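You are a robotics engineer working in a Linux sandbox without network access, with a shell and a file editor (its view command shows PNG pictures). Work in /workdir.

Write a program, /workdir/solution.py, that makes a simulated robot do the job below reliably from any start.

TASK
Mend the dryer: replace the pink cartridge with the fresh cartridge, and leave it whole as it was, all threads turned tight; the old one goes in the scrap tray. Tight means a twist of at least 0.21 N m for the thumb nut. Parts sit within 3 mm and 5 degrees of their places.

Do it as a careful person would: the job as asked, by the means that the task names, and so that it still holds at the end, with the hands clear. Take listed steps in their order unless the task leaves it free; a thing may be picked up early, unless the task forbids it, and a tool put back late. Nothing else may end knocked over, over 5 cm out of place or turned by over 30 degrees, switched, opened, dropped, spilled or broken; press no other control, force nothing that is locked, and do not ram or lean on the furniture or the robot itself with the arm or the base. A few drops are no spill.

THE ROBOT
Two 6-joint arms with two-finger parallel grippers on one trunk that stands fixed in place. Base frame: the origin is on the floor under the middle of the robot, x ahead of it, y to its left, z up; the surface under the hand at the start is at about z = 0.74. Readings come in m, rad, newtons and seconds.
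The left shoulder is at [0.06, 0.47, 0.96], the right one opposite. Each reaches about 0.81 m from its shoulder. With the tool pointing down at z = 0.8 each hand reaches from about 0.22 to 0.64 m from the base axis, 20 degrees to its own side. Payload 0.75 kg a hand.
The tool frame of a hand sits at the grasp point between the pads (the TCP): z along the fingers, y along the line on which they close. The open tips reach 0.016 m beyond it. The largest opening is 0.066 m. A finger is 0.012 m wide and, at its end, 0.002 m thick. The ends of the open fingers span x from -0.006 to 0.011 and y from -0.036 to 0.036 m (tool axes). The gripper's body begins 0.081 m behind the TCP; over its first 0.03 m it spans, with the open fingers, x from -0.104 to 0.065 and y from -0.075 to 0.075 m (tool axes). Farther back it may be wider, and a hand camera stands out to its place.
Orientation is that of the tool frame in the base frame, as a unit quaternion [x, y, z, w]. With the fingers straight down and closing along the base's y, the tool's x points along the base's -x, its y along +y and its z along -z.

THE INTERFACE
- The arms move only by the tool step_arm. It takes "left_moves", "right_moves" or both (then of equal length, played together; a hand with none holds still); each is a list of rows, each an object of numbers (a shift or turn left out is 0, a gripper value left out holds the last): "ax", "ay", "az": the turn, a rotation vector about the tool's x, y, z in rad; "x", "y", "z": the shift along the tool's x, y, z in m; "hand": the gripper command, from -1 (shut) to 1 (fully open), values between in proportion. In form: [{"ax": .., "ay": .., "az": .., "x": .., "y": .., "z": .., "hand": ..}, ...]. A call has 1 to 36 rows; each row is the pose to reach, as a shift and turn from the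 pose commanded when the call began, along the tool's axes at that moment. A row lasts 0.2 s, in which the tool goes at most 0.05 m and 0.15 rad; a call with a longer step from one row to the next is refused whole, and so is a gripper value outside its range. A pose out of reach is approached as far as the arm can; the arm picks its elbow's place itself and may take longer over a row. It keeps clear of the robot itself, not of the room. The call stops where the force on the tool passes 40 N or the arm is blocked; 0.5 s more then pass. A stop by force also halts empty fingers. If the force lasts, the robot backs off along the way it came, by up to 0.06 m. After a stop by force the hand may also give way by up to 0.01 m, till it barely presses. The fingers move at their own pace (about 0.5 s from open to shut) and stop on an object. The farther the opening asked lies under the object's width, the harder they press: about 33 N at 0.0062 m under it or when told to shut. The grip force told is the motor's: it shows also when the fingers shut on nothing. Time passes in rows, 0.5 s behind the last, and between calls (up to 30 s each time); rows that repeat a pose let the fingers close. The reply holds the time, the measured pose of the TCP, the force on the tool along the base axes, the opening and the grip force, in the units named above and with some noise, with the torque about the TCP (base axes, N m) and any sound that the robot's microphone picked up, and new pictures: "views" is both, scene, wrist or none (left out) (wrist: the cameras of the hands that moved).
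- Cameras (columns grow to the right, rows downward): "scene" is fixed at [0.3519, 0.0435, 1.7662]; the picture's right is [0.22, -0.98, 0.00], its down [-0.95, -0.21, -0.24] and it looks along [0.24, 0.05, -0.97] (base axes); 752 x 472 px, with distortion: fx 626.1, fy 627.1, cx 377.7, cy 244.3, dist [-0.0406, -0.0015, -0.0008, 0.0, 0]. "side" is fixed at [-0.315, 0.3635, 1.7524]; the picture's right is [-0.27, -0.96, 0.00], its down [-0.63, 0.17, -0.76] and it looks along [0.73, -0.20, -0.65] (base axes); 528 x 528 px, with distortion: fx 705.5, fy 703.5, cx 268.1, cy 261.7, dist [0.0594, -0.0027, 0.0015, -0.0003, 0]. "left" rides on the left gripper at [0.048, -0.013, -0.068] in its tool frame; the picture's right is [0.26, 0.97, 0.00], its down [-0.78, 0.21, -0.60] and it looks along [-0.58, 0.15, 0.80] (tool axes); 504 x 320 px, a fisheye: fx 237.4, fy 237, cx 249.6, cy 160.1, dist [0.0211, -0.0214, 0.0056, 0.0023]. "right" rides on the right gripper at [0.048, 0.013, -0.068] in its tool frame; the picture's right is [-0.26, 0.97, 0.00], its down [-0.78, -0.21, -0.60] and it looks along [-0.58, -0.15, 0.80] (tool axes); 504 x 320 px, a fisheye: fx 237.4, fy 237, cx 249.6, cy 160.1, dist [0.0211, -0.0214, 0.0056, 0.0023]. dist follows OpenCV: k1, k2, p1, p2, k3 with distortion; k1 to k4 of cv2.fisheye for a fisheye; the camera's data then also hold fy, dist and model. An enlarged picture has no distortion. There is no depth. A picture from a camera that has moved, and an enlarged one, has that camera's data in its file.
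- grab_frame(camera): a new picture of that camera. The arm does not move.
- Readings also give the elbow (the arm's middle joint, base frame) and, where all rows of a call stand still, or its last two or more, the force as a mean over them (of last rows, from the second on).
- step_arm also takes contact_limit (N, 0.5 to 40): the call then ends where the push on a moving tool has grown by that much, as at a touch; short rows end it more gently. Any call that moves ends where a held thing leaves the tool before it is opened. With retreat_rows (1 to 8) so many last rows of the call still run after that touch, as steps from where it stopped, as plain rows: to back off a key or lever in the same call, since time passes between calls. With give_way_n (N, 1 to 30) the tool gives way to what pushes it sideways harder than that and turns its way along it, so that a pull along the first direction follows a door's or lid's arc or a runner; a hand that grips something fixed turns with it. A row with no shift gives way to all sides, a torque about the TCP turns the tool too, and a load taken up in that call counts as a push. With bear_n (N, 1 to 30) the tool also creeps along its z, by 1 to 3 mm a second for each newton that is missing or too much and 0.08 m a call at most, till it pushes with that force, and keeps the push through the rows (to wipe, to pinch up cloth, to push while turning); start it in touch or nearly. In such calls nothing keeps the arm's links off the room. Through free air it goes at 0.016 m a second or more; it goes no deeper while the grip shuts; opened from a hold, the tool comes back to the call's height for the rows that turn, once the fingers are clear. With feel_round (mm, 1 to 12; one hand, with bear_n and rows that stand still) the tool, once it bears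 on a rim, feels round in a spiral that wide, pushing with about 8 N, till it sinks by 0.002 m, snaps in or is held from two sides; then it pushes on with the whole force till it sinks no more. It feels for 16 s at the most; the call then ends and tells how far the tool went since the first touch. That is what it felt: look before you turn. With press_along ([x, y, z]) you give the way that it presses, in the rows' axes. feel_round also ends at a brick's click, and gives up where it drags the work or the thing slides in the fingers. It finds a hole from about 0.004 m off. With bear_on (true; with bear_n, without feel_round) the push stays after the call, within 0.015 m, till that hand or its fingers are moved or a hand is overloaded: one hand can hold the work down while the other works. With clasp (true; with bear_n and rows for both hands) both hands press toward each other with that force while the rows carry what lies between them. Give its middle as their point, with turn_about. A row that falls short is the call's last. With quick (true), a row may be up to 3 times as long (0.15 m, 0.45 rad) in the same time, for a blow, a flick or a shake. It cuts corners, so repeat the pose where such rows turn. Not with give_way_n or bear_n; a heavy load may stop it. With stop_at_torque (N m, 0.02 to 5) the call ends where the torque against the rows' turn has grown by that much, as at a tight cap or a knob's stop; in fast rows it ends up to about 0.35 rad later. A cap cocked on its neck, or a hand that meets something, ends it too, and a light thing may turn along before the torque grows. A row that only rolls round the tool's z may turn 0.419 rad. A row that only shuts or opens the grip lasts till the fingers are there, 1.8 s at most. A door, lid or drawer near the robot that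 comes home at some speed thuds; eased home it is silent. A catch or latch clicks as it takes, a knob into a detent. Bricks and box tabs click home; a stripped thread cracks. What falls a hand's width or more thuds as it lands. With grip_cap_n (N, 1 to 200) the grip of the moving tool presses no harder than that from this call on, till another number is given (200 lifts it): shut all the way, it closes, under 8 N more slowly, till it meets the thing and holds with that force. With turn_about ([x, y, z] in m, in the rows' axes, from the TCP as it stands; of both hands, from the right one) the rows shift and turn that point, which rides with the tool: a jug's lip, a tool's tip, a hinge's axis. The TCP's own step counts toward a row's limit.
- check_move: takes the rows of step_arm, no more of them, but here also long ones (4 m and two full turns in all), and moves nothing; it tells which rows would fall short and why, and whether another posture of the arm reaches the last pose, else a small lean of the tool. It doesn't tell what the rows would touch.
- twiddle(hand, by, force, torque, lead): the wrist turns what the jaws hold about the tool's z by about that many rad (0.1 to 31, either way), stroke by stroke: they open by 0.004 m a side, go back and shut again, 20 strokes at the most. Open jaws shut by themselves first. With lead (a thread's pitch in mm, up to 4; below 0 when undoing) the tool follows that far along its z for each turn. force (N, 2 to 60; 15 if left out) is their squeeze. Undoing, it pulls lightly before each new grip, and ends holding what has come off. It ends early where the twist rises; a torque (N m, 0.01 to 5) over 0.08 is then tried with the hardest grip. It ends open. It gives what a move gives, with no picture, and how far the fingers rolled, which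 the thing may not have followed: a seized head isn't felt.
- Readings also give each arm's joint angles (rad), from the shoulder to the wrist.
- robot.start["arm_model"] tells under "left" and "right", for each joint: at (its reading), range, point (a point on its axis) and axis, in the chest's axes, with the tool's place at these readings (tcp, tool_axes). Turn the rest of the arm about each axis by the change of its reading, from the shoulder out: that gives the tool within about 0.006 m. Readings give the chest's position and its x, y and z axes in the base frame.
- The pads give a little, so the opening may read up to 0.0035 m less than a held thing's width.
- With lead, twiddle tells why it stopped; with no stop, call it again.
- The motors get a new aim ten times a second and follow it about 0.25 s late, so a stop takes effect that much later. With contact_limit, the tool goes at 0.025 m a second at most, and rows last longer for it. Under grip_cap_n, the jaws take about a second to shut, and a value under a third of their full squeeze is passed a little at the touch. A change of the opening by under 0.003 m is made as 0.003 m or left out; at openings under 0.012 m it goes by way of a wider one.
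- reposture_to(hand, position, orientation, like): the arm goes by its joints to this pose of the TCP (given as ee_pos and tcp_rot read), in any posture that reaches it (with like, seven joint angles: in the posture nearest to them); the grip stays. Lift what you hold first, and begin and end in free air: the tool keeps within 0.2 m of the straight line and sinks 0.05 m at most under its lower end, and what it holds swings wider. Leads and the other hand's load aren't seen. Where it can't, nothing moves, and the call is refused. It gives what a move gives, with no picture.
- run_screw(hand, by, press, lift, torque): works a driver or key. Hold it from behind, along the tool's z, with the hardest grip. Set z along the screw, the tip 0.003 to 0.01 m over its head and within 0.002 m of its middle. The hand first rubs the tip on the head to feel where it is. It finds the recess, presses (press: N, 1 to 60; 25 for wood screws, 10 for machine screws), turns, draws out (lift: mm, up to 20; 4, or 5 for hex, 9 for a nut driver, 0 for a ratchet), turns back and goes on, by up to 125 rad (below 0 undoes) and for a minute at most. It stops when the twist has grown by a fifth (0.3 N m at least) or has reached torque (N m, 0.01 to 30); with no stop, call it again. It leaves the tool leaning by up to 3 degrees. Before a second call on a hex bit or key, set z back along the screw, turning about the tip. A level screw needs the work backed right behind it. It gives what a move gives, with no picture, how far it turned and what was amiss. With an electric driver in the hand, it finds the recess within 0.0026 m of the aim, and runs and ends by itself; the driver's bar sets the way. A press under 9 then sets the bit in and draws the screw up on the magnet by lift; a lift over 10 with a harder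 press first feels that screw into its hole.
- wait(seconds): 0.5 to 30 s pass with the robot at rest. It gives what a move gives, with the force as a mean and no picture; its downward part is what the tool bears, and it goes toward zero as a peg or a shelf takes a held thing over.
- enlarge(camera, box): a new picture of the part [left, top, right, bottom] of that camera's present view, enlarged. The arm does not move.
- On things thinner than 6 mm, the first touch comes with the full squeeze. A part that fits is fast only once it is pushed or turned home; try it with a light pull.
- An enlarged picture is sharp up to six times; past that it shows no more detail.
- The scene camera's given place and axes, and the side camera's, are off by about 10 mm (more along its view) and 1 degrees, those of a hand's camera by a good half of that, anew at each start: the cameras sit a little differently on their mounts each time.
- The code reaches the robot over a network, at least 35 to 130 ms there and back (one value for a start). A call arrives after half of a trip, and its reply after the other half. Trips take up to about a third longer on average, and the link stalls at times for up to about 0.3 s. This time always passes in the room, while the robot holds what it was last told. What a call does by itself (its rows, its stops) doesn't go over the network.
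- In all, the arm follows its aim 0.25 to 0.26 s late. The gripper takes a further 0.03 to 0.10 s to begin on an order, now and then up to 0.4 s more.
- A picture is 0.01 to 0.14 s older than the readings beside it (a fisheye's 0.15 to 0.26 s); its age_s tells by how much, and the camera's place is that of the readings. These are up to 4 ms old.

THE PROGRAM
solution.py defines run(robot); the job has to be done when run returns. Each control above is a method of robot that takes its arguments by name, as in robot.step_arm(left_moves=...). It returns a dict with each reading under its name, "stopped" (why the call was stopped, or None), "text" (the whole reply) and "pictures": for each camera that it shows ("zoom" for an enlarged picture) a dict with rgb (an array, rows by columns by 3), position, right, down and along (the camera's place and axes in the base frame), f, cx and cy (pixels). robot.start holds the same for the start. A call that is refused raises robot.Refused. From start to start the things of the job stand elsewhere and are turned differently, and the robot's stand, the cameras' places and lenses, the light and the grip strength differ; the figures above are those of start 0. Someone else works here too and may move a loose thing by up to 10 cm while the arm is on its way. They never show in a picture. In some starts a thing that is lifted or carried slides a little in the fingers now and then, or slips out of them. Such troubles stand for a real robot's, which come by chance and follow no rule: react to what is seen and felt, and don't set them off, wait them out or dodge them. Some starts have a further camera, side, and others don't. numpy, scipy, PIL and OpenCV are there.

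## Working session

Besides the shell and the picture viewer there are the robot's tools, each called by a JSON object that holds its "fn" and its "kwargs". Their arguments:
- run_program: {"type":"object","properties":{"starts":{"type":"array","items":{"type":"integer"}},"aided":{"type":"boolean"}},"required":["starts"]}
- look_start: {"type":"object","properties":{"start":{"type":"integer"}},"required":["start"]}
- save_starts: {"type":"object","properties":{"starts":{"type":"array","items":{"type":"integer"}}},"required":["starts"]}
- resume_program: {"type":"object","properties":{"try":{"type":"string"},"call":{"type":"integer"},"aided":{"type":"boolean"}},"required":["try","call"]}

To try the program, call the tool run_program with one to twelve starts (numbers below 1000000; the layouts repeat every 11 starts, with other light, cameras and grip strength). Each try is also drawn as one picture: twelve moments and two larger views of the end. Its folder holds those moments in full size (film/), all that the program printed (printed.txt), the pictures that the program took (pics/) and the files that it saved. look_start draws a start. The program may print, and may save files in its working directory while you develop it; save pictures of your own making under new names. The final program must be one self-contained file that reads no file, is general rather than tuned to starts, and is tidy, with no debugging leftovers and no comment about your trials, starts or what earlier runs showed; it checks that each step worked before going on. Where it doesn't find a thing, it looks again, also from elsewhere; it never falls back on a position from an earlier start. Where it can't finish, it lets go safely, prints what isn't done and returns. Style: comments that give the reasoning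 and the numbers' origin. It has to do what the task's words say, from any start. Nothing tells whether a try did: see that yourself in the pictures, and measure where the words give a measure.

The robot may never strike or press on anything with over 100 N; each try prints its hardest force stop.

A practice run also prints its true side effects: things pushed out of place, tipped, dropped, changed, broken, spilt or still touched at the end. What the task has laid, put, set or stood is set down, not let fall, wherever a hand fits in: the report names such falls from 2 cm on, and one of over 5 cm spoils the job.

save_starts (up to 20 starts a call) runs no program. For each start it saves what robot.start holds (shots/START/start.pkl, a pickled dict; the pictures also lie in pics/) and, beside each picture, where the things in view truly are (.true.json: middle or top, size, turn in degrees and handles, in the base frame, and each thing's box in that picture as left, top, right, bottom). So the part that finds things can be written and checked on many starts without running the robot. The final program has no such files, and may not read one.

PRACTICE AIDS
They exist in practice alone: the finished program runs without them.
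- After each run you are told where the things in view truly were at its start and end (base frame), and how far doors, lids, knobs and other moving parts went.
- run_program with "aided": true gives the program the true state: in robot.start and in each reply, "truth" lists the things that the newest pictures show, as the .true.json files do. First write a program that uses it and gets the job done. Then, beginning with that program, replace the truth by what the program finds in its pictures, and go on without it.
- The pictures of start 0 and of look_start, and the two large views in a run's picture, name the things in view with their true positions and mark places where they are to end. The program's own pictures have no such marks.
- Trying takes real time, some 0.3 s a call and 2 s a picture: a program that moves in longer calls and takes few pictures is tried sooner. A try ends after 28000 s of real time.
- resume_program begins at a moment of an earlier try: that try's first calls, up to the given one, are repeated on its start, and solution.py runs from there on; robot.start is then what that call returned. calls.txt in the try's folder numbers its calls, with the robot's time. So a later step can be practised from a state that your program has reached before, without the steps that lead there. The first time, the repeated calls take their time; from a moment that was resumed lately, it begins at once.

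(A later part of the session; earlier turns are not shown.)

```bash
cd /workdir && cat src/e_room.py src/f_plan.py
```

```text
# ---------------------------------------------------------------- the table from above

def standing(position, yaw=0.0):
    return frame(turn(UP * yaw), position)


def on_table(sideways, yaw=0.5):
    """The covariance of a thing that stands flat, somewhere within so many metres."""
    return spread(sideways, sideways, 0.001, 0.005, 0.005, yaw)


class Survey:
    """The scene camera's picture, laid flat on the table in cells of 2.5 mm."""

    CELL, CORNER, CELLS = 0.0025, np.array([0.15, -0.6]), (400, 640)

    def __init__(self, view):
        self.view = view
        self.grid = self.CORNER + self.CELL * np.dstack(np.indices(self.CELLS))
        pixels = view.project(apply(inv(view.pose), np.dstack([self.grid, np.full(self.CELLS, TABLE_Z)])))
        self.seen = ((pixels > 1) & (pixels < view.size - 2)).all(2)
        red, green, blue = np.log(sample(cv2.GaussianBlur(view.rgb, (0, 0), 0.8), pixels) + 8).transpose(2, 0, 1)
        # Colours are taken as ratios to the table's, which fills most of the space
        # in front of the robot; that takes out the light and the camera's cast.
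        colour = np.dstack([red - green, blue - green, green])
        ahead = self.seen & (abs(self.grid - (0.5, 0.15)) < (0.2, 0.3)).all(2)
        self.red, self.blue, self.light = (colour - np.median(colour[ahead], 0)).transpose(2, 0, 1)
        # Glare makes the table as white as paper, but it has no edges.  So the bare table
        # is every smooth patch that on the whole has the table's colour.
        smooth = cv2.GaussianBlur(colour * (2, 2, 1), (0, 0), 1.0)
        steep = norm(np.dstack(np.gradient(smooth, axis=(0, 1))), axis=2)
        count, patches = cv2.connectedComponents(((steep < 0.04) & self.seen).astype(np.uint8), connectivity=4)
        self.bare = np.zeros(self.CELLS, bool)
        for label in np.flatnonzero(np.bincount(patches.ravel(), minlength=count)[1:] > 400) + 1:
            patch = patches == label
            if abs(np.median(self.red[patch])) < 0.09 and abs(np.median(self.blue[patch])) < 0.12:
                self.bare |= patch & (self.blue > -0.25) & (self.light > -1.0)
        self.room = cv2.distanceTransform(self.bare.astype(np.uint8), cv2.DIST_L2, 5) * self.CELL

    def share(self, mask, inner, outer):
        """For each cell, the share of the ring around it that the mask covers."""
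        reach = int(outer / self.CELL)
        radius = norm(np.indices((2 * reach + 1,) * 2) - reach, axis=0) * self.CELL
        ring = ((radius >= inner) & (radius <= outer)).astype(np.float32)
        return cv2.filter2D(mask.astype(np.float32), -1, ring / ring.sum())

    def islands(self, mask, radius, height, count=3):
        """The best places for a patch of the mask that has bare table around it, which sets it apart
        from the drawings on the leaflet; as foot points of things that show the patch at this height."""
        mask = mask & self.seen
        merit = self.share(mask, 0, radius) - self.share(mask, radius + 0.02, radius + 0.045)
        merit *= self.share(self.bare, radius + 0.025, radius + 0.05)**2
        places = []
        while len(places) < count and merit.max() > 0.01:
            spot = self.grid[np.unravel_index(merit.argmax(), self.CELLS)]
            merit[norm(self.grid - spot, axis=2) < radius + 0.03] = 0
            eye = self.view.pose[:3, 3]
            places.append(np.r_[spot + (eye[:2] - spot) * height / (eye[2] - TABLE_Z), TABLE_Z])
        return places

    def find(self, shape, places, yaws=(0.0,)):
        """The pose at one of the places in which the shape fits the picture best, or None."""
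        to_camera, doubt = inv(self.view.pose), spread(0.015, 0.015, 0.002, 0.01, 0.01, 0.2)
        fits = [match(self.view, shape, to_camera @ standing(place, yaw), doubt, tries=0, reach=12)
                for place in places for yaw in yaws]
        best = max(fits, key=lambda fit: fit.score, default=None)
        if best is None or best.score < 0.2:
            return None
        pose = self.view.pose @ best.pose
        return standing(np.r_[pose[:2, 3], TABLE_Z], np.arctan2(pose[1, 0], pose[0, 0]))

    def leaflet(self, dryer):
        """A wedge that holds the leaflet, the nearest large white sheet: it rises from its foot
        by 0.27 m over 0.19 m.  An empty list if there is none."""
        white = self.seen & ~self.bare & (self.light > -0.3) & (self.red > 0.07) & (self.blue > -0.15)
        sheet = cv2.morphologyEx(white.astype(np.uint8), cv2.MORPH_OPEN, np.ones((5, 5), np.uint8))
        sheet = cv2.morphologyEx(sheet, cv2.MORPH_CLOSE, np.ones((5, 5), np.uint8))
        edges = []
        for contour in cv2.findContours(sheet, cv2.RETR_EXTERNAL, cv2.CHAIN_APPROX_SIMPLE)[0]:
            if cv2.contourArea(contour) * self.CELL**2 < 0.02:
                continue
            filled = cv2.fillPoly(np.zeros_like(sheet), [contour], 1)
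            core = cv2.erode(filled, np.ones((13, 13), np.uint8))  # drops the lid where it seems to touch
            cells = np.argwhere(filled & cv2.dilate(core, np.ones((15, 15), np.uint8))).astype(np.int32)
            if len(cells):
                corners = self.CORNER + self.CELL * cv2.approxPolyDP(cv2.convexHull(cells), 8, True)[:, 0]
                edges += [(a, b) for a, b in zip(corners, np.roll(corners, -1, 0)) if norm(a - b) > 0.15]
        if not edges:
            return []
        a, b = min(edges, key=lambda edge: norm(np.linspace(*edge, 20) - dryer[:2], axis=1).min())
        along = np.r_[b - a, 0] / norm(b - a)
        back = np.cross(UP, along) * np.sign(np.cross(UP, along)[:2] @ (a - dryer[:2]))
        ends = np.r_[a, TABLE_Z] - 0.01 * along, np.r_[b, TABLE_Z] + 0.01 * along
        return [Piece([1000 * (end + depth * back + height * UP) for end in ends
                       for depth, height in ((0, 0), (0.19, 0.27), (0.25, 0.27), (0.25, 0))])]

    def room_at(self, position):
        """How far the table is bare all round this place."""
        cell = np.round((position[:2] - self.CORNER) / self.CELL).astype(int)
        return self.room[tuple(cell)] if ((cell >= 0) & (cell < self.CELLS)).all() else 0.0


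# ---------------------------------------------------------------- choosing grips, places and paths

def tool_axes(heading, lean=0.0):
    """Fingers down and leaning toward the heading, the camera on the other side."""
    return turn(UP * heading) @ turn([0, np.pi - lean, 0])


def backed(tool, distance):
    return moved(tool, -distance * tool[:3, 2])


def nominal_hold(part, lean):
    """A part's pose in the tool frame when it is pinched in the middle of the finger tips.
    The nut is held on the tool's axis instead, so that the wrist alone can turn it."""
    pinch = (0 if part.shape is NUT else 0.003, 0, 0.013)
    return frame(None, pinch) @ inv(frame(tool_axes(0, lean), UP * part.grip))


def gripper_points(hand, gap):
    """Points all over fingers, camera and body (as the robot's description gives it), in the tool frame."""
    points = [finger.points[:4] * (1 - share) + finger.points[4:] * share
              for finger in fingers(gap, whole=True) for share in np.linspace(0, 1, 6)]
    points.append(hand.eye[:3, 3] + np.array(list(itertools.product((-0.013, 0.013), repeat=3))))
    body = np.array(list(itertools.product(np.linspace(-0.104, 0.065, 10), np.linspace(-0.075, 0.075, 9),
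                                           (-0.081, -0.105, -0.13))))
    outer = (body == body.min(0))[:, :2].any(1) | (body == body.max(0)).any(1)
    return np.vstack(points + [body[outer]])


Place = namedtuple("Place", "kind pose")  # kind: "rod", "tray" or "table"
Posture = namedtuple("Posture", "cost tool")
Leg = namedtuple("Leg", "cost hand lean place")


class Bench:
    """What stands where, and how the hands can get at it."""

    TRUNK = [block((-300, 200), (-600, 600), (700, 930))]  # the plate that the shoulders stand on
    OVER_ROD = ROD_TOP + 0.012  # a part's foot passes this high, so that a small slide does not snag it

    def __init__(self, left, right):
        self.left, self.right = left, right
        self.nut = Part("nut", NUT, grip=0.006, width=0.0315, seat=0.1355)
        self.lid = Part("lid", LID, grip=0.020, width=0.028, seat=0.108)
        self.jacket = Part("jacket", JACKET, grip=0.068, width=0.056, seat=0.024, either_end=True)
        self.pink = Part("pink cartridge", cartridge(PINK), grip=0.054, width=0.04, seat=0.031, either_end=True)
        self.fresh = Part("fresh cartridge", cartridge(BLUE), grip=0.054, width=0.04, seat=0.031, either_end=True)
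        self.parts = [self.nut, self.lid, self.jacket, self.pink, self.fresh]
        self.survey = self.dryer = self.tray = None
        self.leaflet = []
        self.offset = np.zeros(3)  # from the scene camera's idea of a place to the hands'

    @property
    def level(self):
        return TABLE_Z + self.offset[2]

    def seat(self, part):
        return Place("rod", moved(self.dryer, UP * part.seat))

    def place_of(self, part):
        if part.on_rod:
            return Place("rod", part.pose)
        inside = (abs(apply(inv(self.tray), apply(part.pose, UP * part.height / 2))[:2]) < (0.06, 0.055)).all()
        return Place("tray" if inside else "table", part.pose)

    def things(self, but=None, dryer=True, tray=True):
        """The (pose, solid shape) of all that stands about, but for one part and what the hands hold."""
        found = [(part.pose, part.hull) for part in self.parts if part.pose is not None
                 and part not in (but, self.left.part, self.right.part) and (dryer or not part.on_rod)]
        if dryer and self.dryer is not None:
            found.append((self.dryer, DRYER_HULL))
        if tray and self.tray is not None:
            found.append((self.tray, TRAY))
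        return found + [(frame(None, self.offset), self.leaflet), (np.eye(4), self.TRUNK)]

    @staticmethod
    def clearance(points, things):
        gaps = [piece.distance(apply(inv(pose), points)).min() for pose, shape in things for piece in shape]
        return min(gaps, default=1.0)

    # ---- postures

    def joints_for(self, hand, tool):
        """The joints for a tool pose, with the elbow up and the wrist not flipped."""
        out = tool[:3, 3] - 0.2 * tool[:3, 2] - hand.chain.shoulder  # the wrist is 0.2 m behind the TCP
        waist = -np.arctan2(out[1], out[0])
        pitch = np.clip(angle_between(tool[:3, 2], out * (1, 1, 0)) - 0.4, 0.5, 1.6)
        joints = np.array([waist, 0.6, 1.3, 0.0, pitch, 0.0])
        unrolled = hand.chain.pose(joints)
        rest = swing(tool[:3, 2], unrolled[:3, 2]) @ tool[:3, :3]
        joints[5] = np.clip(-turn_vector(unrolled[:3, :3].T @ rest)[2], -3, 3)
        return hand.joints_for(tool, joints)

    def strain(self, hand, tool):
        """How awkward a tool pose is: a nearly straight elbow or wrist, a twisted forearm, a long roll."""
        if norm(tool[:3, 3] - 0.2 * tool[:3, 2] - hand.chain.shoulder) > 0.61:  # upper arm and forearm
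            return np.inf
        joints = self.joints_for(hand, tool)
        miss = untwist(inv(tool) @ hand.pose_at(joints))
        _, _, elbow, forearm, wrist, roll = joints
        if norm(miss[:3]) > 0.002 or norm(miss[3:]) > 0.02 or wrist < 0.25 or abs(forearm) > 1.7 or abs(roll) > 2.9:
            return np.inf
        return 3 * max(0, 0.75 - elbow) + 3 * max(0, 0.5 - wrist) + 0.2 * abs(forearm) + 0.15 * abs(roll)

    def opening(self, part):
        return min(0.066, part.width + 0.026)

    def standoff(self, part):
        """How far back along the tool the finger tips are 20 mm clear of a part's top."""
        return part.height - part.grip + 0.023

    def lift(self, part, place):
        """How far a part rises to be clear of its place."""
        if place.kind == "rod":
            return self.dryer[2, 3] + self.OVER_ROD - place.pose[2, 3]
        return 0.05 if place.kind == "tray" else 0.018

    def posture(self, hand, part, hold, place):
        """The best way round for a hand to hold a part at a place, or None."""
        axis, foot = place.pose[:3, 2], place.pose[:3, 3]
        across = np.cross(UP, foot - hand.chain.shoulder if abs(axis[2]) > 0.9 else axis)
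        across = np.cross(axis, np.cross(across, axis))
        across /= norm(across)
        start = frame(np.column_stack([np.cross(across, axis), across, axis]), foot)
        pads = hold[1, :2]
        things = self.things(part, dryer=place.kind != "rod", tray=place.kind != "tray")
        points = gripper_points(hand, self.opening(part))
        best = Posture(np.inf, None)
        for spin in np.radians(sorted(range(-165, 181, 15), key=abs)):
            tool = start @ frame(turn(UP * (spin + np.arctan2(pads[0], pads[1])))) @ inv(hold)
            if tool[2, 2] > -0.45 or abs(tool[2, 1]) > 0.3:  # from above, and with the pads upright
                continue
            poses = [tool, moved(tool, UP * self.lift(part, place)), backed(tool, self.standoff(part))]
            cost = self.strain(hand, tool)
            if cost >= best.cost:
                continue
            gap = self.clearance(np.vstack([apply(pose, points) for pose in poses]), things)
            if gap < 0.008 or apply(tool, points)[:, 2].min() < self.level + 0.001:
                continue
            cost = max(cost, *(self.strain(hand, pose) for pose in poses[1:])) + 50 * max(0, 0.03 - gap)
            if cost < best.cost:
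                best = Posture(cost, tool)
            if best.cost < 0.15 * abs(spin):  # no farther roll can do better
                break
        return None if best.tool is None else best

    # ---- who takes a part where

    def leg(self, part, source, targets):
        """The best hand and lean to carry a part to one of the targets in one go, or None.
        On the rod the tool stays nearly upright, or its camera would not see the dryer."""
        if "rod" in (source.kind, targets[0].kind):
            leans = [0] if part is self.nut else [0, 5, 10]
        else:
            leans = [0, 15, 25, 35, 45, 55]
        best = None
        for lean, hand in itertools.product(np.radians(leans), (self.left, self.right)):
            price = 1.5 * abs(lean) + 0.3 * (hand is self.right)
            if best and best.cost <= price:
                continue
            hold = nominal_hold(part, lean)
            take = self.posture(hand, part, hold, source)
            for rank, target in enumerate(targets if take else []):
                give = self.posture(hand, part, hold, target)
                if give and (not best or price + take.cost + give.cost + 0.1 * rank < best.cost):
                    best = Leg(price + take.cost + give.cost + 0.1 * rank, hand, lean, target)
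        return best

    def tray_places(self):
        """The middle, and a spot toward each shoulder that leaves a cartridge 15 mm to the walls."""
        spots = [np.zeros(3)]
        for hand in (self.left, self.right):
            toward = apply(inv(self.tray), hand.chain.shoulder) * (1, 1, 0)
            spots.append(toward / abs(toward).max() * 0.02)
        return [Place("tray", standing(apply(self.tray, spot) + UP * TRAY_FLOOR)) for spot in spots]

    def stopover(self, part, targets):
        """A leg to a spot of bare table from which the part can go on to the targets."""
        source, things = self.place_of(part), self.things(part)
        spots = np.array([(x, y, self.level) for x in np.arange(0.26, 0.8, 0.02) for y in np.arange(-0.5, 0.8, 0.02)])
        room = np.array([self.survey.room_at(spot - self.offset) for spot in spots])
        spots, room = spots[room > part.radius + 0.025], room[room > part.radius + 0.025]
        others = [pose[:3, 3] for pose, _ in things[:-2]]
        nearest = norm((spots[:, None] - others)[..., :2], axis=2).min(1)
        cost = norm((spots - source.pose[:3, 3])[:, :2], axis=1) + norm((spots - targets[0].pose[:3, 3])[:, :2], axis=1)
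        cost += 8 * (0.13 - nearest).clip(0) + 4 * (0.08 - room).clip(0) + 6 * (0.35 - spots[:, 0]).clip(0)
        if targets[0].kind == "rod" and part is not self.fresh:  # keep out of the cartridges' way
            for busy in (self.tray, self.fresh.pose):
                cost += 2 * (0.25 - norm((spots - busy[:3, 3])[:, :2], axis=1)).clip(0)
        reach = {hand: norm((spots - hand.chain.shoulder)[:, :2], axis=1) for hand in (self.left, self.right)}
        if "rod" in (source.kind, targets[0].kind):  # upright, a hand gets 0.59 m from its shoulder
            cost[np.minimum(*reach.values()) > 0.58] = np.inf
        cost[nearest < 0.085] = np.inf
        found = []
        while len(found) < 4 and np.isfinite(cost).any():
            spot, price = spots[cost.argmin()], cost.min()
            cost[norm(spots - spot, axis=1) < 0.03] = np.inf
            place = [Place("table", standing(spot))]
            onward = self.leg(part, place[0], targets)
            there = onward and self.leg(part, source, place)
            if there:
                found.append(there._replace(cost=there.cost + onward.cost + 4 * price))
        if not found:
            raise Trouble(f"no hand can take the {part.name} where it has to go")
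        return min(found, key=lambda leg: leg.cost)

    # ---- paths

    def travel(self, hand, goal):
        """Takes the hand to a pose by the lowest path that keeps 15 mm from everything."""
        hand.error = hand.nearest_fix(self.joints_for(hand, goal))[0]
        end, start = self.joints_for(hand, goal), hand.pose
        points = gripper_points(hand, hand.gap)
        if hand.part:
            points = np.vstack([points, apply(hand.hold, hand.part.skin)])
        things = self.things()

        def room(path):
            swept = np.vstack([apply(hand.pose_at(joints), points) for joints in path])
            return min(self.clearance(swept, things), swept[:, 2].min() - self.level + 0.005)

        def by_joints(a, b):
            count = int(max(abs(b - a).sum() / 0.1, abs(b - a)[:3].sum() * 0.7 / 0.025)) + 1
            return list(np.linspace(a, b, count + 1)[1:])

        wanted = min(0.015, room([hand.joints]) - 0.002, room([end]) - 0.002)
        sideways = np.cross(UP, goal[:3, 3] - start[:3, 3])
        sideways /= max(norm(sideways), 1e-6)
        best = (-1.0, None)
        for rise, detour in itertools.product((0, 0.025, 0.05, 0.09, 0.13, 0.18), (0, 0.07, -0.07, 0.14, -0.14)):
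            height = max(start[2, 3], goal[2, 3]) + rise
            up = [hand.joints] + hand.straight(hand.joints, moved(start, UP * (height - start[2, 3])), 0.02)
            down = ([end] + hand.straight(end, moved(goal, UP * (height - goal[2, 3])), 0.02))[::-1]
            middle = (up[-1] + down[0]) / 2
            if detour:
                middle = hand.joints_for(moved(hand.pose_at(middle), detour * sideways), middle)
            corners = up + [middle] + down
            path = [joints for a, b in zip(corners, corners[1:]) for joints in by_joints(a, b)]
            best = max(best, (room(path), path), key=lambda option: option[0])
            if best[0] >= wanted:
                break
        if best[0] < min(wanted, 0.004):
            raise Trouble(f"there is no clear path for the {hand.side} hand")
        hand.follow(hand.thinned(best[1]))

    def park(self, hand):
        """Close to its shoulder and above the leaflet's top.  Both arms swing to the left:
        that takes the left hand off the work and the right one away from the wall beside it."""
        heading = 0.5
        position = hand.chain.shoulder + (0.3 * np.cos(heading), 0.3 * np.sin(heading), 0.11)
        if norm(hand.pose[:3, 3] - position) > 0.04:
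            self.travel(hand, frame(tool_axes(heading), position))
```

```bash
cd /workdir && cat src/g_job.py; cat dev/foot.py dev/mk.sh
```

```text
# ---------------------------------------------------------------- the job

class Job(Bench):
    SEEN = 0.3       # the least score that counts as found; true fits get 0.4 to 0.7
    PITCH = 0.00125  # the rod is an M8
    TIGHT = 0.33     # N m beyond friction: 0.21 is asked, and the gears may swallow a quarter
    ROLL = 2.7       # a stroke goes from -ROLL to ROLL of the wrist's 3.05

    def __init__(self, robot):
        super().__init__(Hand(robot, "left"), Hand(robot, "right"))
        self.robot = robot

    # ---- finding things

    def whole_dryer(self):
        return ([piece.raised(0) for piece in BASE[:3]] + [lathe([(28, 24), (28, 114)])]
                + [piece.raised(part.seat) for part in (self.lid, self.nut) for piece in part.shape])

    def look_round(self):
        """Finds dryer, fresh cartridge, tray and leaflet with the scene camera."""
        height, width = self.robot.start["pictures"]["scene"]["rgb"].shape[:2]
        for hand in (self.left, self.right):
            self.park(hand)
        picture = self.robot.enlarge(camera="scene", box=[0, 0, width, height])["pictures"]["zoom"]
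        top = self.survey = Survey(View(picture))
        yaws = np.arange(8) * np.pi / 8
        navy = (top.blue > 0.12) & (top.light < -0.45) & (top.red < 0.08)
        self.dryer = top.find(self.whole_dryer(), top.islands(navy, 0.05, 0.024), yaws)
        if self.dryer is None:
            raise Trouble("the dryer is not to be seen")
        blue = (top.blue > 0.3) & (top.red < -0.1) & (norm(top.grid - self.dryer[:2, 3], axis=2) > 0.065)
        self.fresh.pose = top.find(self.fresh.shape, top.islands(blue, 0.02, 0.04))
        self.fresh.unsure = 0.008
        self.tray = top.find(TRAY, top.islands(top.blue < -0.5, 0.06, 0.02, 1), yaws)
        self.leaflet = top.leaflet(self.dryer[:3, 3])
        for part in (self.nut, self.lid, self.jacket, self.pink):
            part.pose, part.on_rod = self.seat(part).pose, True
        if self.fresh.pose is None or self.tray is None:
            raise Trouble("the fresh cartridge or the tray is not to be seen")

    def meet_dryer(self):
        """Finds the dryer with the hand camera.  It is bolted down, so it is the landmark from now on."""
        hand = self.left
        hand.find_eye()
        out = self.dryer[:3, 3] - hand.chain.shoulder
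        axes = tool_axes(np.arctan2(out[1], out[0]))
        self.travel(hand, frame(axes, self.dryer[:3, 3] + 0.22 * UP + 0.04 * axes[:, 0]))
        view, doubt = hand.look(0.55, 0.1), spread(0.02, 0.02, 0.003, 0.001, 0.001, 0.04)
        # From far off the square base looks the same after a quarter turn.
        found = max((hand.sight(view, self.whole_dryer(), self.dryer @ standing(np.zeros(3), yaw), doubt,
                                tries=24, reach=60) for yaw in (0, np.pi / 2)), key=lambda s: s.score)
        if found.score < self.SEEN:
            raise Trouble("the hand camera does not find the dryer")
        # Once the dryer is the landmark, all that is left unsure is what the picture leaves open.
        self.offset = found.pose[:3, 3] - self.dryer[:3, 3]
        self.dryer = standing(found.pose[:3, 3], np.arctan2(found.pose[1, 0], found.pose[0, 0]))
        hand.believe(found._replace(doubt=spread(0.001, 0.001, 0.001, 0.005, 0.005, 0.005)))
        self.tray = moved(self.tray, self.offset)
        for part in self.parts:
            part.pose = self.seat(part).pose if part.on_rod else moved(part.pose, self.offset)

    def sight_dryer(self, hand, view):
        mounted = [(part.pose, part.hull) for part in self.parts if part.on_rod and part is not hand.part]
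        found = hand.sight(view, BASE, self.dryer, np.zeros((6, 6)), mounted)
        if found.score > self.SEEN:
            hand.believe(found)
        return found.score > self.SEEN

    def sight_part(self, hand, part, view, doubt=None):
        """Looks for a part where it should be, and takes the news if it is there."""
        if part.on_rod:
            self.sight_dryer(hand, view)
        if doubt is None:
            doubt = on_table(part.unsure)
            doubt[2, 2] = (0.004 if part is self.nut and part.on_rod else 0.001)**2
        others = [(other.pose, other.hull) for other in self.parts
                  if other is not part and not (other.on_rod and part.on_rod)]
        found = hand.sight(view, part.shape, part.pose, doubt, others)
        if found.score < self.SEEN:
            return False
        hand.believe(found)
        part.pose, part.unsure = found.pose, 0.001 if part.on_rod else 0.002
        return True

    def sight_hold(self, hand, view):
        """Measures how the part sits in the fingers: the pads centre it, but it can slide and swing between them."""
        for play in (1, 3):
            about_pads = carry_over(inv(hand.hold) @ frame(None, (0, 0, 0.013)))
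            doubt = spread(0.002 * play, 0.0007, 0.003 * play, 0.015, 0.06 * play, 0.01)
            doubt = about_pads @ doubt @ about_pads.T + spread(0, 0, 0, 0, 0, 0.4)
            fit = match(view, hand.part.shape, inv(hand.eye) @ hand.hold, doubt, hand.in_the_way()[:1],
                        tries=16 * play)
            if fit.score > self.SEEN + 0.05 * (play == 1):
                hand.hold = hand.eye @ fit.pose
                return
        raise Trouble(f"the {hand.part.name} is not to be seen in the fingers")

    def search(self, hand, part):
        raise Trouble(f"the {part.name} is not where it was")

    # ---- picking up

    def pick(self, hand, part, lean):
        """Takes a part and lifts it clear.  False if it stood elsewhere, which calls for a new plan."""
        if not hand.eye_known:
            hand.find_eye()
        hold = nominal_hold(part, lean)
        place = self.place_of(part)
        grasp = self.posture(hand, part, hold, place).tool
        hand.open(self.opening(part))
        self.travel(hand, backed(grasp, self.standoff(part) + 2 * part.unsure))
        for distance in (self.standoff(part) - 0.012, 0):
            before = part.pose
            if not self.sight_part(hand, part, hand.look()):
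                hand.line(backed(grasp, self.standoff(part)))
                self.search(hand, part)
                return False
            grasp = self.retarget(grasp, before, part.pose)
            if distance:
                hand.line(backed(grasp, distance))
                hand.settle(backed(grasp, distance), within=0.0015)
                hand.line(grasp)
        hand.settle(grasp, within=0.0005 if part is self.nut else 0.001)
        if part is self.nut and part.on_rod:
            self.unscrew(hand, grasp)
        else:
            self.pinch(hand, part)
        self.raise_part(hand, place)
        return True

    @staticmethod
    def retarget(tool, before, after):
        """The tool pose moved along with a round part, whose turn about its own axis does not matter."""
        rotation = swing(before[:3, 2], after[:3, 2])
        return frame(rotation @ tool[:3, :3], after[:3, 3] + rotation @ (tool[:3, 3] - before[:3, 3]))

    def pinch(self, hand, part):
        hold = inv(hand.pose) @ part.pose
        hand.shut()
        if not -0.005 < hand.gap - part.width < 0.002:  # the pads give by up to 3.5 mm
            raise Trouble(f"the fingers did not close on the {part.name}")
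        hold[1, 3] -= apply(hold, UP * part.grip)[1]
        hand.part, hand.hold = part, hold

    def raise_part(self, hand, place):
        part = hand.part
        foot = place.pose[:3, 3] + UP * self.lift(part, place)
        for _ in range(3):
            rise = foot[2] - (hand.pose @ hand.hold)[2, 3]
            if rise < 0.004:
                break
            goal = moved(hand.pose, foot - (hand.pose @ hand.hold)[:3, 3] if place.kind == "rod" else UP * rise)
            hand.line(goal, 0.008)
            self.sight_hold(hand, hand.look())
        part.on_rod = False

    # ---- putting down

    def lower(self, hand, goal, stride):
        """Goes straight down to the goal, unless something bears the part first.  The force reading
        is swamped by friction, so a touch shows as the hand staying behind, about 1.5 N per mm."""
        push = 0.0
        while (height := hand.pose[2, 3] - goal[2, 3]) > 0.001:
            step = np.clip(height, 0.0015, stride)
            hand.line(moved(goal, UP * (height - step - push)), 0.005, pressing=push > 0)
            short = step - (height - hand.pose[2, 3] + goal[2, 3])
            push = push + short if short > 0.4 * step else 0.0
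            if push > 0.004:
                return False
        return True

    def let_go(self, hand):
        part = hand.part
        hand.relax()
        part.pose = hand.pose @ hand.hold
        hand.open(self.opening(part))
        hand.line(backed(hand.pose, self.standoff(part)))

    def set_down(self, hand, place):
        part = hand.part
        posture = self.posture(hand, part, hand.hold, place)
        if not posture:
            raise Trouble(f"the {part.name} sits too crooked in the fingers for its place")
        self.travel(hand, moved(posture.tool, UP * self.lift(part, place)))
        before = posture.tool @ hand.hold
        self.sight_hold(hand, hand.look())
        tool = self.retarget(posture.tool, posture.tool @ hand.hold, before)
        hand.line(moved(tool, UP * 0.014))
        if self.lower(hand, moved(tool, -UP * 0.02), 0.0025):
            raise Trouble(f"nothing bears the {part.name}")
        self.let_go(hand)
        part.pose, part.unsure = standing(np.r_[part.pose[:2, 3], place.pose[2, 3]]), 0.002
        if not self.sight_part(hand, part, hand.look()):
            self.search(hand, part)

    # ---- onto the rod

    def over_rod(self, hand, tool, height):
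        """The tool pose, turned as little as may be, that holds the part upright on the rod's axis."""
        return self.retarget(tool, tool @ hand.hold, moved(self.dryer, UP * height))

    def line_up(self, hand, tool, height, shift):
        """Brings the part's foot over the rod, looking until the camera has nothing more to correct."""
        for _ in range(4):
            tool = self.over_rod(hand, tool, height)
            hand.line(moved(tool, shift))
            hand.settle(moved(tool, shift), hand.hold[:3, 3], 0.0004)
            view = hand.look()
            self.sight_hold(hand, view)
            self.sight_dryer(hand, view)
            miss = (hand.pose @ hand.hold)[:2, 3] - self.dryer[:2, 3] - shift[:2]
            if norm(miss) < 0.0006:
                break
        return tool

    def mount(self, hand):
        part = hand.part
        posture = self.posture(hand, part, hand.hold, self.seat(part))
        if not posture:
            raise Trouble(f"the {part.name} sits too crooked in the fingers for the rod")
        # From beside the rod the camera sees the rod's tip, which the part hides later.
        tool = self.over_rod(hand, posture.tool, self.OVER_ROD)
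        self.travel(hand, moved(tool, tool[:3, :2] @ (-0.005, -0.045 * np.sign(hand.eye[1, 3]))))
        view = hand.look()
        self.sight_hold(hand, view)
        if not self.sight_dryer(hand, view):
            raise Trouble("the rod is not to be seen")
        hand.line(self.over_rod(hand, tool, self.OVER_ROD))
        for attempt in range(7):
            if part is self.nut:
                hand.line(self.over_rod(hand, hand.pose, self.OVER_ROD))
                hand.check_hold(self.wind_to(hand, self.ROLL))
                tool = hand.pose
            shift = 0.001 * (attempt > 0) * np.array([np.cos(attempt * 2.1), np.sin(attempt * 2.1), 0])
            tool = self.line_up(hand, tool, ROD_TOP + 0.004, shift)
            if part is self.nut:
                if self.start_thread(hand, moved(self.over_rod(hand, tool, ROD_TOP), shift)):
                    part.pose, part.on_rod = moved(self.dryer, UP * (ROD_TOP - 0.005)), True
                    self.twist = self.tighten(hand)
                    hand.open(self.opening(part))
                    hand.line(backed(hand.pose, self.standoff(part)))
                    print("twist", self.twist)
                    return
            elif self.lower(hand, moved(self.over_rod(hand, tool, ROD_TOP - 0.009), shift), 0.002):
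                break
        else:
            raise Trouble(f"the {part.name} does not go onto the rod")
        for attempt in range(5):
            shift = 0.0012 * (attempt > 0) * np.array([np.cos(attempt * 1.6), np.sin(attempt * 1.6), 0])
            home = moved(self.over_rod(hand, tool, part.seat), shift)
            if self.lower(hand, moved(home, UP * 0.011), 0.008):
                hand.settle(moved(home, UP * 0.011), hand.hold[:3, 3])
                self.lower(hand, moved(home, -UP * 0.008), 0.002)
            if hand.pose[2, 3] - home[2, 3] < 0.0025:
                break
            hand.line(moved(home, UP * (hand.pose[2, 3] - home[2, 3] + 0.004)))
        self.let_go(hand)
        part.pose, part.on_rod = self.seat(part).pose, True
        self.sight_part(hand, part, hand.look(), spread(0.0015, 0.0015, 0.004, 0.03, 0.03, 0.5))

    # ---- the thread

    def wind_to(self, hand, roll, stride=0.4, **options):
        return hand.roll(hand.joints[5] - roll, stride, **options)

    def centre_on_nut(self, hand, height):
        """Sets the open hand upright on the rod's axis, with the nut's foot at this height."""
        tool = frame(swing(hand.pose[:3, 2], -UP) @ hand.pose[:3, :3])
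        tool = moved(tool, self.dryer[:3, 3] + UP * (height + nominal_hold(self.nut, 0)[2, 3]))
        hand.settle(tool)
        self.nut.pose = moved(self.dryer, UP * height)

    def comes_away(self, hand):
        """Pulls with 6 mm of the arm's spring.  On the thread the nut gives 0.4 mm at most."""
        start = hand.pose
        hand.line(moved(start, UP * 0.006))
        if hand.pose[2, 3] - start[2, 3] > 0.002:
            return True
        hand.relax()
        return False

    def unscrew(self, hand, grasp):
        height = self.nut.pose[2, 3] - self.dryer[2, 3]
        for _ in range(14):  # it takes six turns, or seven strokes
            hand.open(self.nut.width + 0.012)
            hand.check_hold(self.wind_to(hand, -self.ROLL))
            self.centre_on_nut(hand, height)
            self.pinch(hand, self.nut)
            hand.check_hold(self.wind_to(hand, self.ROLL))
            if self.comes_away(hand):
                return
            height = min(height + self.PITCH * self.ROLL / np.pi, ROD_TOP - 0.002)
        raise Trouble("the nut does not come off")

    def start_thread(self, hand, tool):
        """Rests the nut on the rod's tip, gives it one stroke and pulls; tells whether it holds."""
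        if self.lower(hand, moved(tool, -UP * 0.012), 0.0015):
            raise Trouble("the nut passes the rod by")
        hand.check_hold(self.wind_to(hand, -self.ROLL, 0.25))
        hand.relax()
        return not self.comes_away(hand)

    def regrip_nut(self, hand):
        """Winds the open hand back for a new stroke.  Tells the wrist's friction, read as it ran free."""
        hand.open(self.nut.width + 0.012)
        hand.check_hold(self.wind_to(hand, self.ROLL))
        friction = abs(hand.torque[2])
        if not self.sight_part(hand, self.nut, hand.look()):
            raise Trouble("the nut is not to be seen on the rod")
        self.centre_on_nut(hand, self.nut.pose[2, 3] - self.dryer[2, 3])
        self.pinch(hand, self.nut)
        return friction

    def tighten(self, hand):
        """Runs the nut down until the twist rises, then on in small steps.  Its seat gives 0.3 N m
        a radian.  Near 0.4 N m the fingers ride over its corners; then they take a new grip."""
        frictions = []
        for _ in range(12):
            frictions.append(self.regrip_nut(hand))
            stopped = self.wind_to(hand, -self.ROLL, 0.25, stop_at_torque=0.2)
            if stopped and "torque" in stopped and self.nut.pose[2, 3] - self.dryer[2, 3] < self.nut.seat + 0.002:
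                break
        best = 0.0
        for _ in range(5):
            frictions.append(self.regrip_nut(hand))
            twists, gap = [0.0], hand.gap
            while len(twists) < 40 and hand.gap > gap - 0.0012 and twists[-1] > max(twists) - 0.1:
                hand.check_hold(hand.roll(0.07))
                twists.append(hand.torque[2] - np.median(frictions))
                best = max(best, np.mean(twists[-2:]))  # a single reading is 0.02 N m unsure
                if best > self.TIGHT:
                    return best
        return best

    # ---- the whole

    def bring(self, part, goal):
        """Gets a part onto the "table", into the "tray" or onto the "rod", by way of the table if need be."""
        for _ in range(10):
            place = self.place_of(part)
            if place.kind == goal:
                return
            targets = self.tray_places() if goal == "tray" else [self.seat(part)]
            leg = goal != "table" and self.leg(part, place, targets) or self.stopover(part, targets)
            self.park(self.right if leg.hand is self.left else self.left)
            if not self.pick(leg.hand, part, leg.lean):
                continue
            if leg.place.kind == "rod":
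                self.mount(leg.hand)
            else:
                self.set_down(leg.hand, leg.place)
        raise Trouble(f"the {part.name} would not go to the {goal}")

    def work(self):
        self.look_round()
        self.meet_dryer()
        for part in (self.nut, self.lid, self.jacket):
            self.bring(part, "table")
        self.bring(self.pink, "tray")
        for part in (self.fresh, self.jacket, self.lid, self.nut):
            self.bring(part, "rod")
        for hand in (self.left, self.right):
            self.park(hand)


def run(robot):
    job = Job(robot)
    try:
        job.work()
    except Trouble as trouble:
        print("Not done:", trouble)


# ================= development only
import pickle, sys, time, os, traceback
np.set_printoptions(precision=2, suppress=True, linewidth=190)
class Rec:
    def __init__(s, robot):
        s.r = robot; s.start = robot.start; s.Refused = robot.Refused; s.n = 0; s.log = []; s.truth = {}; s.clock = 0
        s._add('start', {}, robot.start)
    def _add(s, name, kw, rep):
        d = {k: v for k, v in rep.items() if k != 'pictures'}
        d['pictures'] = {c: {k: v for k, v in p.items() if k != 'rgb'} for c, p in rep.get('pictures', {}).items()}
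        s.log.append(dict(n=s.n, name=name, kw=kw, rep=d, tag='')); s.clock = rep.get('clock', s.clock)
        if rep.get('stopped'): print('   [%d] STOP' % s.n, rep['stopped'])
        for k in rep:
            if 'sound' in k and rep[k]: print('   [%d] SOUND' % s.n, rep[k])
    def __getattr__(s, name):
        f = getattr(s.r, name)
        def g(**kw):
            s.n += 1; rep = f(**kw); s._add(name, kw, rep); return rep
        return g
REC = JOB = None
def _draw(view, shape, pose, blockers, label):
    if not hasattr(view, 'dbg'):
        view.dbg = np.ascontiguousarray((255 * (view.rgb / 255) ** .7).astype(np.uint8)); view.name = 'dbg/%03d.jpg' % REC.n; view.k = 0
        cv2.putText(view.dbg, str(REC.n), (440, 14), 0, .5, (255, 255, 0), 1)
    rim = outline(view, shape, pose, blockers)
    if len(rim.points):
        px = view.project(apply(pose, rim.points)); o, m = edges_across(view, px, rim, 4)
        for q, w in zip(px, (m * np.exp(-.5 * o ** 2)).max(1)):
            cv2.circle(view.dbg, tuple(np.round(q * 8).astype(int)), 7, (0, 255, 0) if w > .3 else (255, 0, 0), -1, cv2.LINE_AA, 3)
    view.k += 1; cv2.putText(view.dbg, label, (4, 14 * view.k), 0, .45, (0, 0, 0), 1); cv2.imwrite(view.name, view.dbg[..., ::-1])
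def _name(shape):
    for p in JOB.parts:
        if p.shape is shape: return p.name.split()[0]
    return 'base' if shape is BASE else 'tray' if shape is TRAY else 'fingers' if len(shape) == 2 else 'dryer'
_match = match
def match(view, shape, expected, doubt, blockers=(), **k):
    f = _match(view, shape, expected, doubt, blockers, **k)
    if k.get('tries', 8):
        d = untwist(inv(expected) @ f.pose); d = np.r_[(f.pose - expected)[:3, 3] * 1000, np.degrees(angle_between(f.pose[:3, 2], expected[:3, 2]))]
        print('      [%d] fit %s %.2f' % (REC.n, _name(shape), f.score), d.round(1)); _draw(view, shape, f.pose, blockers, '%s %.2f' % (_name(shape), f.score))
    return f
def _fmt(a):
    if isinstance(a, Hand): return a.side[0].upper()
    if isinstance(a, Part): return a.name.split()[0]
    if isinstance(a, Leg): return 'Leg(%.2f %s lean %.0f %s)' % (a.cost, a.hand.side, np.degrees(a.lean), _fmt(a.place))
    if isinstance(a, Place): return a.kind + _fmt(a.pose)
    if isinstance(a, np.ndarray): return str((a[:3, 3] * 1000).round(1) if a.shape == (4, 4) else (a * 1000).round(1) if a.ndim == 1 else '')
    if isinstance(a, float): return '%.4f' % a
    if isinstance(a, (list, View)): return ''
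    return str(a)
def _wrap(cls, name, after=None, before=False):
    f = getattr(cls, name, None)
    if f is None: return
    def g(self, *a, **k):
        if before: print('[%d t%.0f] %s' % (REC.n, REC.clock, name), *map(_fmt, a), flush=True)
        t = time.process_time(); r = f(self, *a, **k)
        if after: print('    [%d] %s ->' % (REC.n, name), _fmt(r), after(self, *a), '(%.0fs)' % (time.process_time() - t) if time.process_time() - t > 3 else '', flush=True)
        return r
    setattr(cls, name, g)
def _foot(j, h, *a):
    if not h.part: return 'tcp', ((h.pose[:3, 3] - j.dryer[:3, 3]) * 1000).round(1).tolist()
    P = h.pose @ h.hold; return 'foot %s tilt %s' % (((P[:3, 3] - j.dryer[:3, 3]) * 1000).round(1), np.degrees(P[:2, 2]).round(1))
for n in ('bring', 'pick', 'set_down', 'mount', 'search', 'unscrew', 'start_thread', 'tighten', 'recover'): _wrap(Job, n, before=True)
_wrap(Job, 'stopover', lambda j, *a: '')
_wrap(Job, 'sight_hold', lambda j, h, v: 'pinch %s tilt %s gap %.1f' % ((apply(h.hold, UP * h.part.grip) * 1000).round(1), np.degrees(h.hold[:2, 2]).round(1), h.gap * 1000))
_wrap(Job, 'sight_part', lambda j, h, p, *a: '%s %s tilt %.1f err %s' % (_fmt(p), ((p.pose[:3, 3] - j.dryer[:3, 3]) * 1000).round(1), np.degrees(angle_between(p.pose[:3, 2], UP)), (h.error * [1e3, 1e3, 1e3, 57.3, 57.3, 57.3]).round(1)))
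_wrap(Job, 'sight_dryer', lambda j, h, v: 'err %s' % (h.error * [1e3, 1e3, 1e3, 57.3, 57.3, 57.3]).round(2))
for n in ('lower', 'line_up', 'comes_away'): _wrap(Job, n, _foot)
_run = run
def run(robot):
    global REC, JOB
    REC = Rec(robot); out = sys.stdout; sys.stdout = open('out.txt', 'w'); os.makedirs('dbg', exist_ok=True)
    init = Job.__init__
    def grab(self, r):
        global JOB
        JOB = self; init(self, r)
    Job.__init__ = grab
    bring = Job.bring
    def saving(self, part, goal):
        rs = self.robot; self.robot = self.left.robot = self.right.robot = None; sv = self.survey
        state = dict(parts=[(p.pose, p.on_rod, p.unsure) for p in self.parts], dryer=self.dryer, tray=self.tray, offset=self.offset, leaflet=[p.points for p in self.leaflet],
                     hands=[{k: getattr(h, k) for k in ('command', 'eye', 'eye_known', 'error', 'fixes')} for h in (self.left, self.right)], start=REC.start)
        self.robot = self.left.robot = self.right.robot = rs
        pickle.dump(state, open('state_%d.pkl' % REC.n, 'wb'))
        if not os.path.exists('survey.pkl'): pickle.dump(dict(rgb=sv.view.rgb.astype(np.uint8), f=sv.view.f, cx=sv.view.centre[0], cy=sv.view.centre[1], position=sv.view.pose[:3, 3], right=sv.view.pose[:3, 0], down=sv.view.pose[:3, 1], along=sv.view.pose[:3, 2]), open('survey.pkl', 'wb'))
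        return bring(self, part, goal)
    Job.bring = saving
    try: (globals().get('main') or _run)(REC)
    except Exception: print(traceback.format_exc()); raise
    finally:
        pickle.dump(REC.log, open('log.pkl', 'wb')); print('cpu %.0f' % time.process_time()); sys.stdout.flush(); sys.stdout = out
        print(''.join([l for l in open('out.txt') if not l.startswith((' ', '['))][-6:]))
def restore(robot, run, n):
    st = pickle.load(open('/workdir/runs/%s/state_%d.pkl' % (run, n), 'rb'))
    now = robot.step_arm(left_moves=[dict(x=0.)], right_moves=[dict(x=0.)])
    robot.start = st['start']; j = Job(robot)
    j.survey = Survey(View(pickle.load(open('/workdir/runs/%s/survey.pkl' % run, 'rb'))))
    for p, v in zip(j.parts, st['parts']): p.pose, p.on_rod, p.unsure = v
    j.dryer, j.tray, j.offset, j.leaflet = st['dryer'], st['tray'], st['offset'], [Piece(p * 1000) for p in st['leaflet']]
    for h, d in zip((j.left, j.right), st['hands']): h.__dict__.update(d); h.take_readings(now)
    return j
#!/bin/sh
# mk.sh [extra.py]: development build;  mk.sh final: the clean program
cd /workdir; if [ "$1" = final ]; then cat src/[a-z]_*.py > solution.py; else cat src/[a-z]_*.py dev/foot.py ${1:+dev/$1} > solution.py; fi; python3 -m py_compile solution.py
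```

```bash
cd /workdir && ls runs | tail -30; ls dev; cat dev/ed.py dev/m.py dev/jl.py dev/tools.py dev/lib.py; ls runs/020_start0 | head -50; nproc; free -g
```

```text
002_start0
003_start0
003_start3
004_start0
005_start0
006_start4
006_start6
006_start9
007_start0
008_start0
009_start0
010_start0
011_start3
012_start3
013_start0
013_start3
013_start7
014_start3
015_start3
016_start3
017_start3
018_start3
019_start3
020_start0
020_start1
020_start2
020_start4
020_start5
020_start6
base.py
bundle.py
cart.pkl
e1.py
e10.py
e2.py
e3.py
e4.py
e5.py
e6.py
e7.py
e8.py
e9.py
ed.py
fing.pkl
fit0.py
foot.py
hand0.py
held.pkl
jack.pkl
jl.py
joint.py
kin.py
lib.py
lid.pkl
m.py
mk.sh
mos.py
nut.pkl
o1.txt
o2.txt
rec.py
roll.pkl
t1.py
t10.py
t11.py
t12.py
t13.py
t14.py
t15.py
t16.py
t17.py
t18.py
t19.py
t2.py
t3.py
t4.py
t5.py
t6.py
t7.py
t8.py
t9.py
tools.py
def sub(p,a,b):
    p='/workdir/src/'+p if '/' not in p else p
    s=open(p).read(); assert s.count(a)==1,(p,a,s.count(a)); open(p,'w').write(s.replace(a,b))
def between(p,a,b,new):
    """replace from the start of a up to (not including) b"""
    p='/workdir/src/'+p if '/' not in p else p
    s=open(p).read(); assert s.count(a)==1,(p,a,s.count(a)); i=s.index(a); j=s.index(b,i+1) if b else len(s); open(p,'w').write(s[:i]+new+s[j:])
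from tools import *
import sys
ims=[cv2.imread('/workdir/runs/%s/dbg/%03d.jpg'%(sys.argv[1],int(n)))[...,::-1] for n in sys.argv[2:]]
tile(ims,min(3,len(ims)) if len(ims)!=4 else 2)
from lib import *
def jointlog(run, side='left', start=None):
    log = loadlog('/workdir/runs/'+run); st = start or log[0]['rep']; C = Chain(st, side)
    def rd(r):
        P = frame(Rotation.from_quat(r[side+'_tcp_rot']).as_matrix(), r[side+'_ee_pos'])
        return P, C.solve(P, np.array(r[side+'_joint angles'])[C.used])
    cmd, q = rd(log[0]['rep']); qc = q.copy(); out=[]
    for e in log[1:]:
        r=e['rep']
        if e['name']!='step_arm': continue
        rows=e['kw'].get(side+'_moves')
        if not rows: continue
        base=cmd; path=[qc]
        for row in rows:
            cmd = base@twist(np.array([row.get(k,0) for k in Hand.ROW])); qc=C.solve(cmd,qc); path.append(qc)
        P,q2=rd(r)
        out.append(dict(n=e['n'],path=np.array(path),q0=q,q=q2,P=P,cmd=cmd,rep=r,rows=rows,stopped=r['stopped']))
        q=q2
        if r['stopped']: cmd,qc=P,q.copy()
    return C,out
if __name__=='__main__':
    np.set_printoptions(precision=1,suppress=True,linewidth=200)
    C,out=jointlog(sys.argv[1]); a,b=int(sys.argv[2]),int(sys.argv[3])
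    f=lambda v:' '.join('%6.1f'%x for x in v)
    for o in out:
        if a<=o['n']<=b: print('%3d %2d'%(o['n'],len(o['rows'])),'dq',f((o['q']-o['q0'])*1e3),'| lag',f((o['path'][-1]-o['q'])*1e3),'| F',f(o['rep']['left_ft_force']))
    print(np.round(o['q'],2))
import numpy as np, json, pickle, cv2, glob, os
from PIL import Image
np.set_printoptions(precision=4, suppress=True, linewidth=170)
def loadpic(path):
    d = json.load(open(path[:-4] + '.json'))
    for k in ('position', 'right', 'down', 'along', 'dist'):
        if k in d: d[k] = np.array(d[k], float)
    d['rgb'] = np.array(Image.open(path).convert('RGB'))
    return d
def loadlog(run): return pickle.load(open(run + '/log.pkl', 'rb'))
def back(p, uv, z):
    d = p['along'] + p['right'] * (uv[0] - p['cx']) / p['f'] + p['down'] * (uv[1] - p['cy']) / p['f']
    return p['position'] + d * (z - p['position'][2]) / d[2]
def tile(ims, cols, out='/workdir/pics/m.png', w=None):
    if w: ims = [cv2.resize(i, (w, int(i.shape[0] * w / i.shape[1])), interpolation=cv2.INTER_AREA) for i in ims]
    H = max(i.shape[0] for i in ims); W = max(i.shape[1] for i in ims)
    rows = (len(ims) + cols - 1) // cols
    M = np.zeros((H * rows, W * min(cols, len(ims)), 3), np.uint8)
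    for k, i in enumerate(ims):
        M[k // cols * H:k // cols * H + i.shape[0], k % cols * W:k % cols * W + i.shape[1]] = i
    Image.fromarray(M).save(out)
def zooms(run):
    log = loadlog(run); fs = sorted(glob.glob(run + '/pics/*_zoom.png'), key=lambda f: int(os.path.basename(f).split('_')[0]))
    es = [e for e in log if e['name'] == 'enlarge']
    return list(zip(es, fs[len(fs) - len(es):]))
def plot(x, y, c=None, size=(310, 280), ylim=None, xlim=None, title='', line=False):
    x, y = np.asarray(x, float), np.asarray(y, float); W, H = size; im = np.full((H, W, 3), 255, np.uint8)
    xl = xlim or (x.min(), x.max() + 1e-9); yl = ylim or (y.min(), y.max() + 1e-9)
    px = lambda v: 38 + (v - xl[0]) / (xl[1] - xl[0]) * (W - 46); py = lambda v: H - 18 - (v - yl[0]) / (yl[1] - yl[0]) * (H - 34)
    def ticks(a, b):
        s = 10 ** np.floor(np.log10((b - a) / 3)); s *= [k for k in (1, 2, 5, 10) if (b - a) / (s * k) < 8][0]; return np.arange(np.ceil(a / s), np.floor(b / s) + 1) * s
    for t in ticks(*xl): cv2.line(im, (int(px(t)), 14), (int(px(t)), H - 18), (220,) * 3); cv2.putText(im, '%g' % round(t, 4), (int(px(t)) - 10, H - 4), 0, .35, (0, 0, 0))
    for t in ticks(*yl): cv2.line(im, (38, int(py(t))), (W - 8, int(py(t))), (220,) * 3); cv2.putText(im, '%g' % round(t, 4), (1, int(py(t)) + 4), 0, .35, (0, 0, 0))
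    for k, (a, b) in enumerate(zip(px(x), py(y))):
        col = (0, 0, 0) if c is None else tuple(int(v) for v in c[k]); cv2.circle(im, (int(a), int(b)), 2, col, -1)
        if line and k: cv2.line(im, (int(px(x[k - 1])), int(py(y[k - 1]))), (int(a), int(b)), col)
    cv2.putText(im, title, (40, 11), 0, .4, (0, 0, 0)); return im
import sys, glob, time
from tools import *
for f in sorted(glob.glob('/workdir/src/[a-g]_*.py')): exec(compile(open(f).read(), f, 'exec'))
def draw(view, shape, pose, blockers=(), img=None, z=1.0, gamma=0.7):
    if img is None: img = cv2.resize((255*(view.rgb/255)**gamma).astype(np.uint8), None, fx=z, fy=z, interpolation=cv2.INTER_CUBIC)
    rim = outline(view, shape, pose, blockers)
    if not len(rim.points): return img
    px = view.project(apply(pose, rim.points)); o, m = edges_across(view, px, rim, 4)
    s = (m*np.exp(-.5*o**2)).max(1)
    for q, w in zip(px, s):
        cv2.circle(img, tuple(np.round(((q+.5)*z-.5)*8).astype(int)), 8, (0,255,0) if w>.3 else (255,0,0), -1, cv2.LINE_AA, 3)
    return img
calls.txt
dbg
film
film.png
log.pkl
out.txt
pics
printed.txt
solution.py
state_114.pkl
state_150.pkl
state_180.pkl
state_9.pkl
survey.pkl
2
               total        used        free      shared  buff/cache   available
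Mem:               3           0           3           0           0           3
Swap:              0           0           0
```

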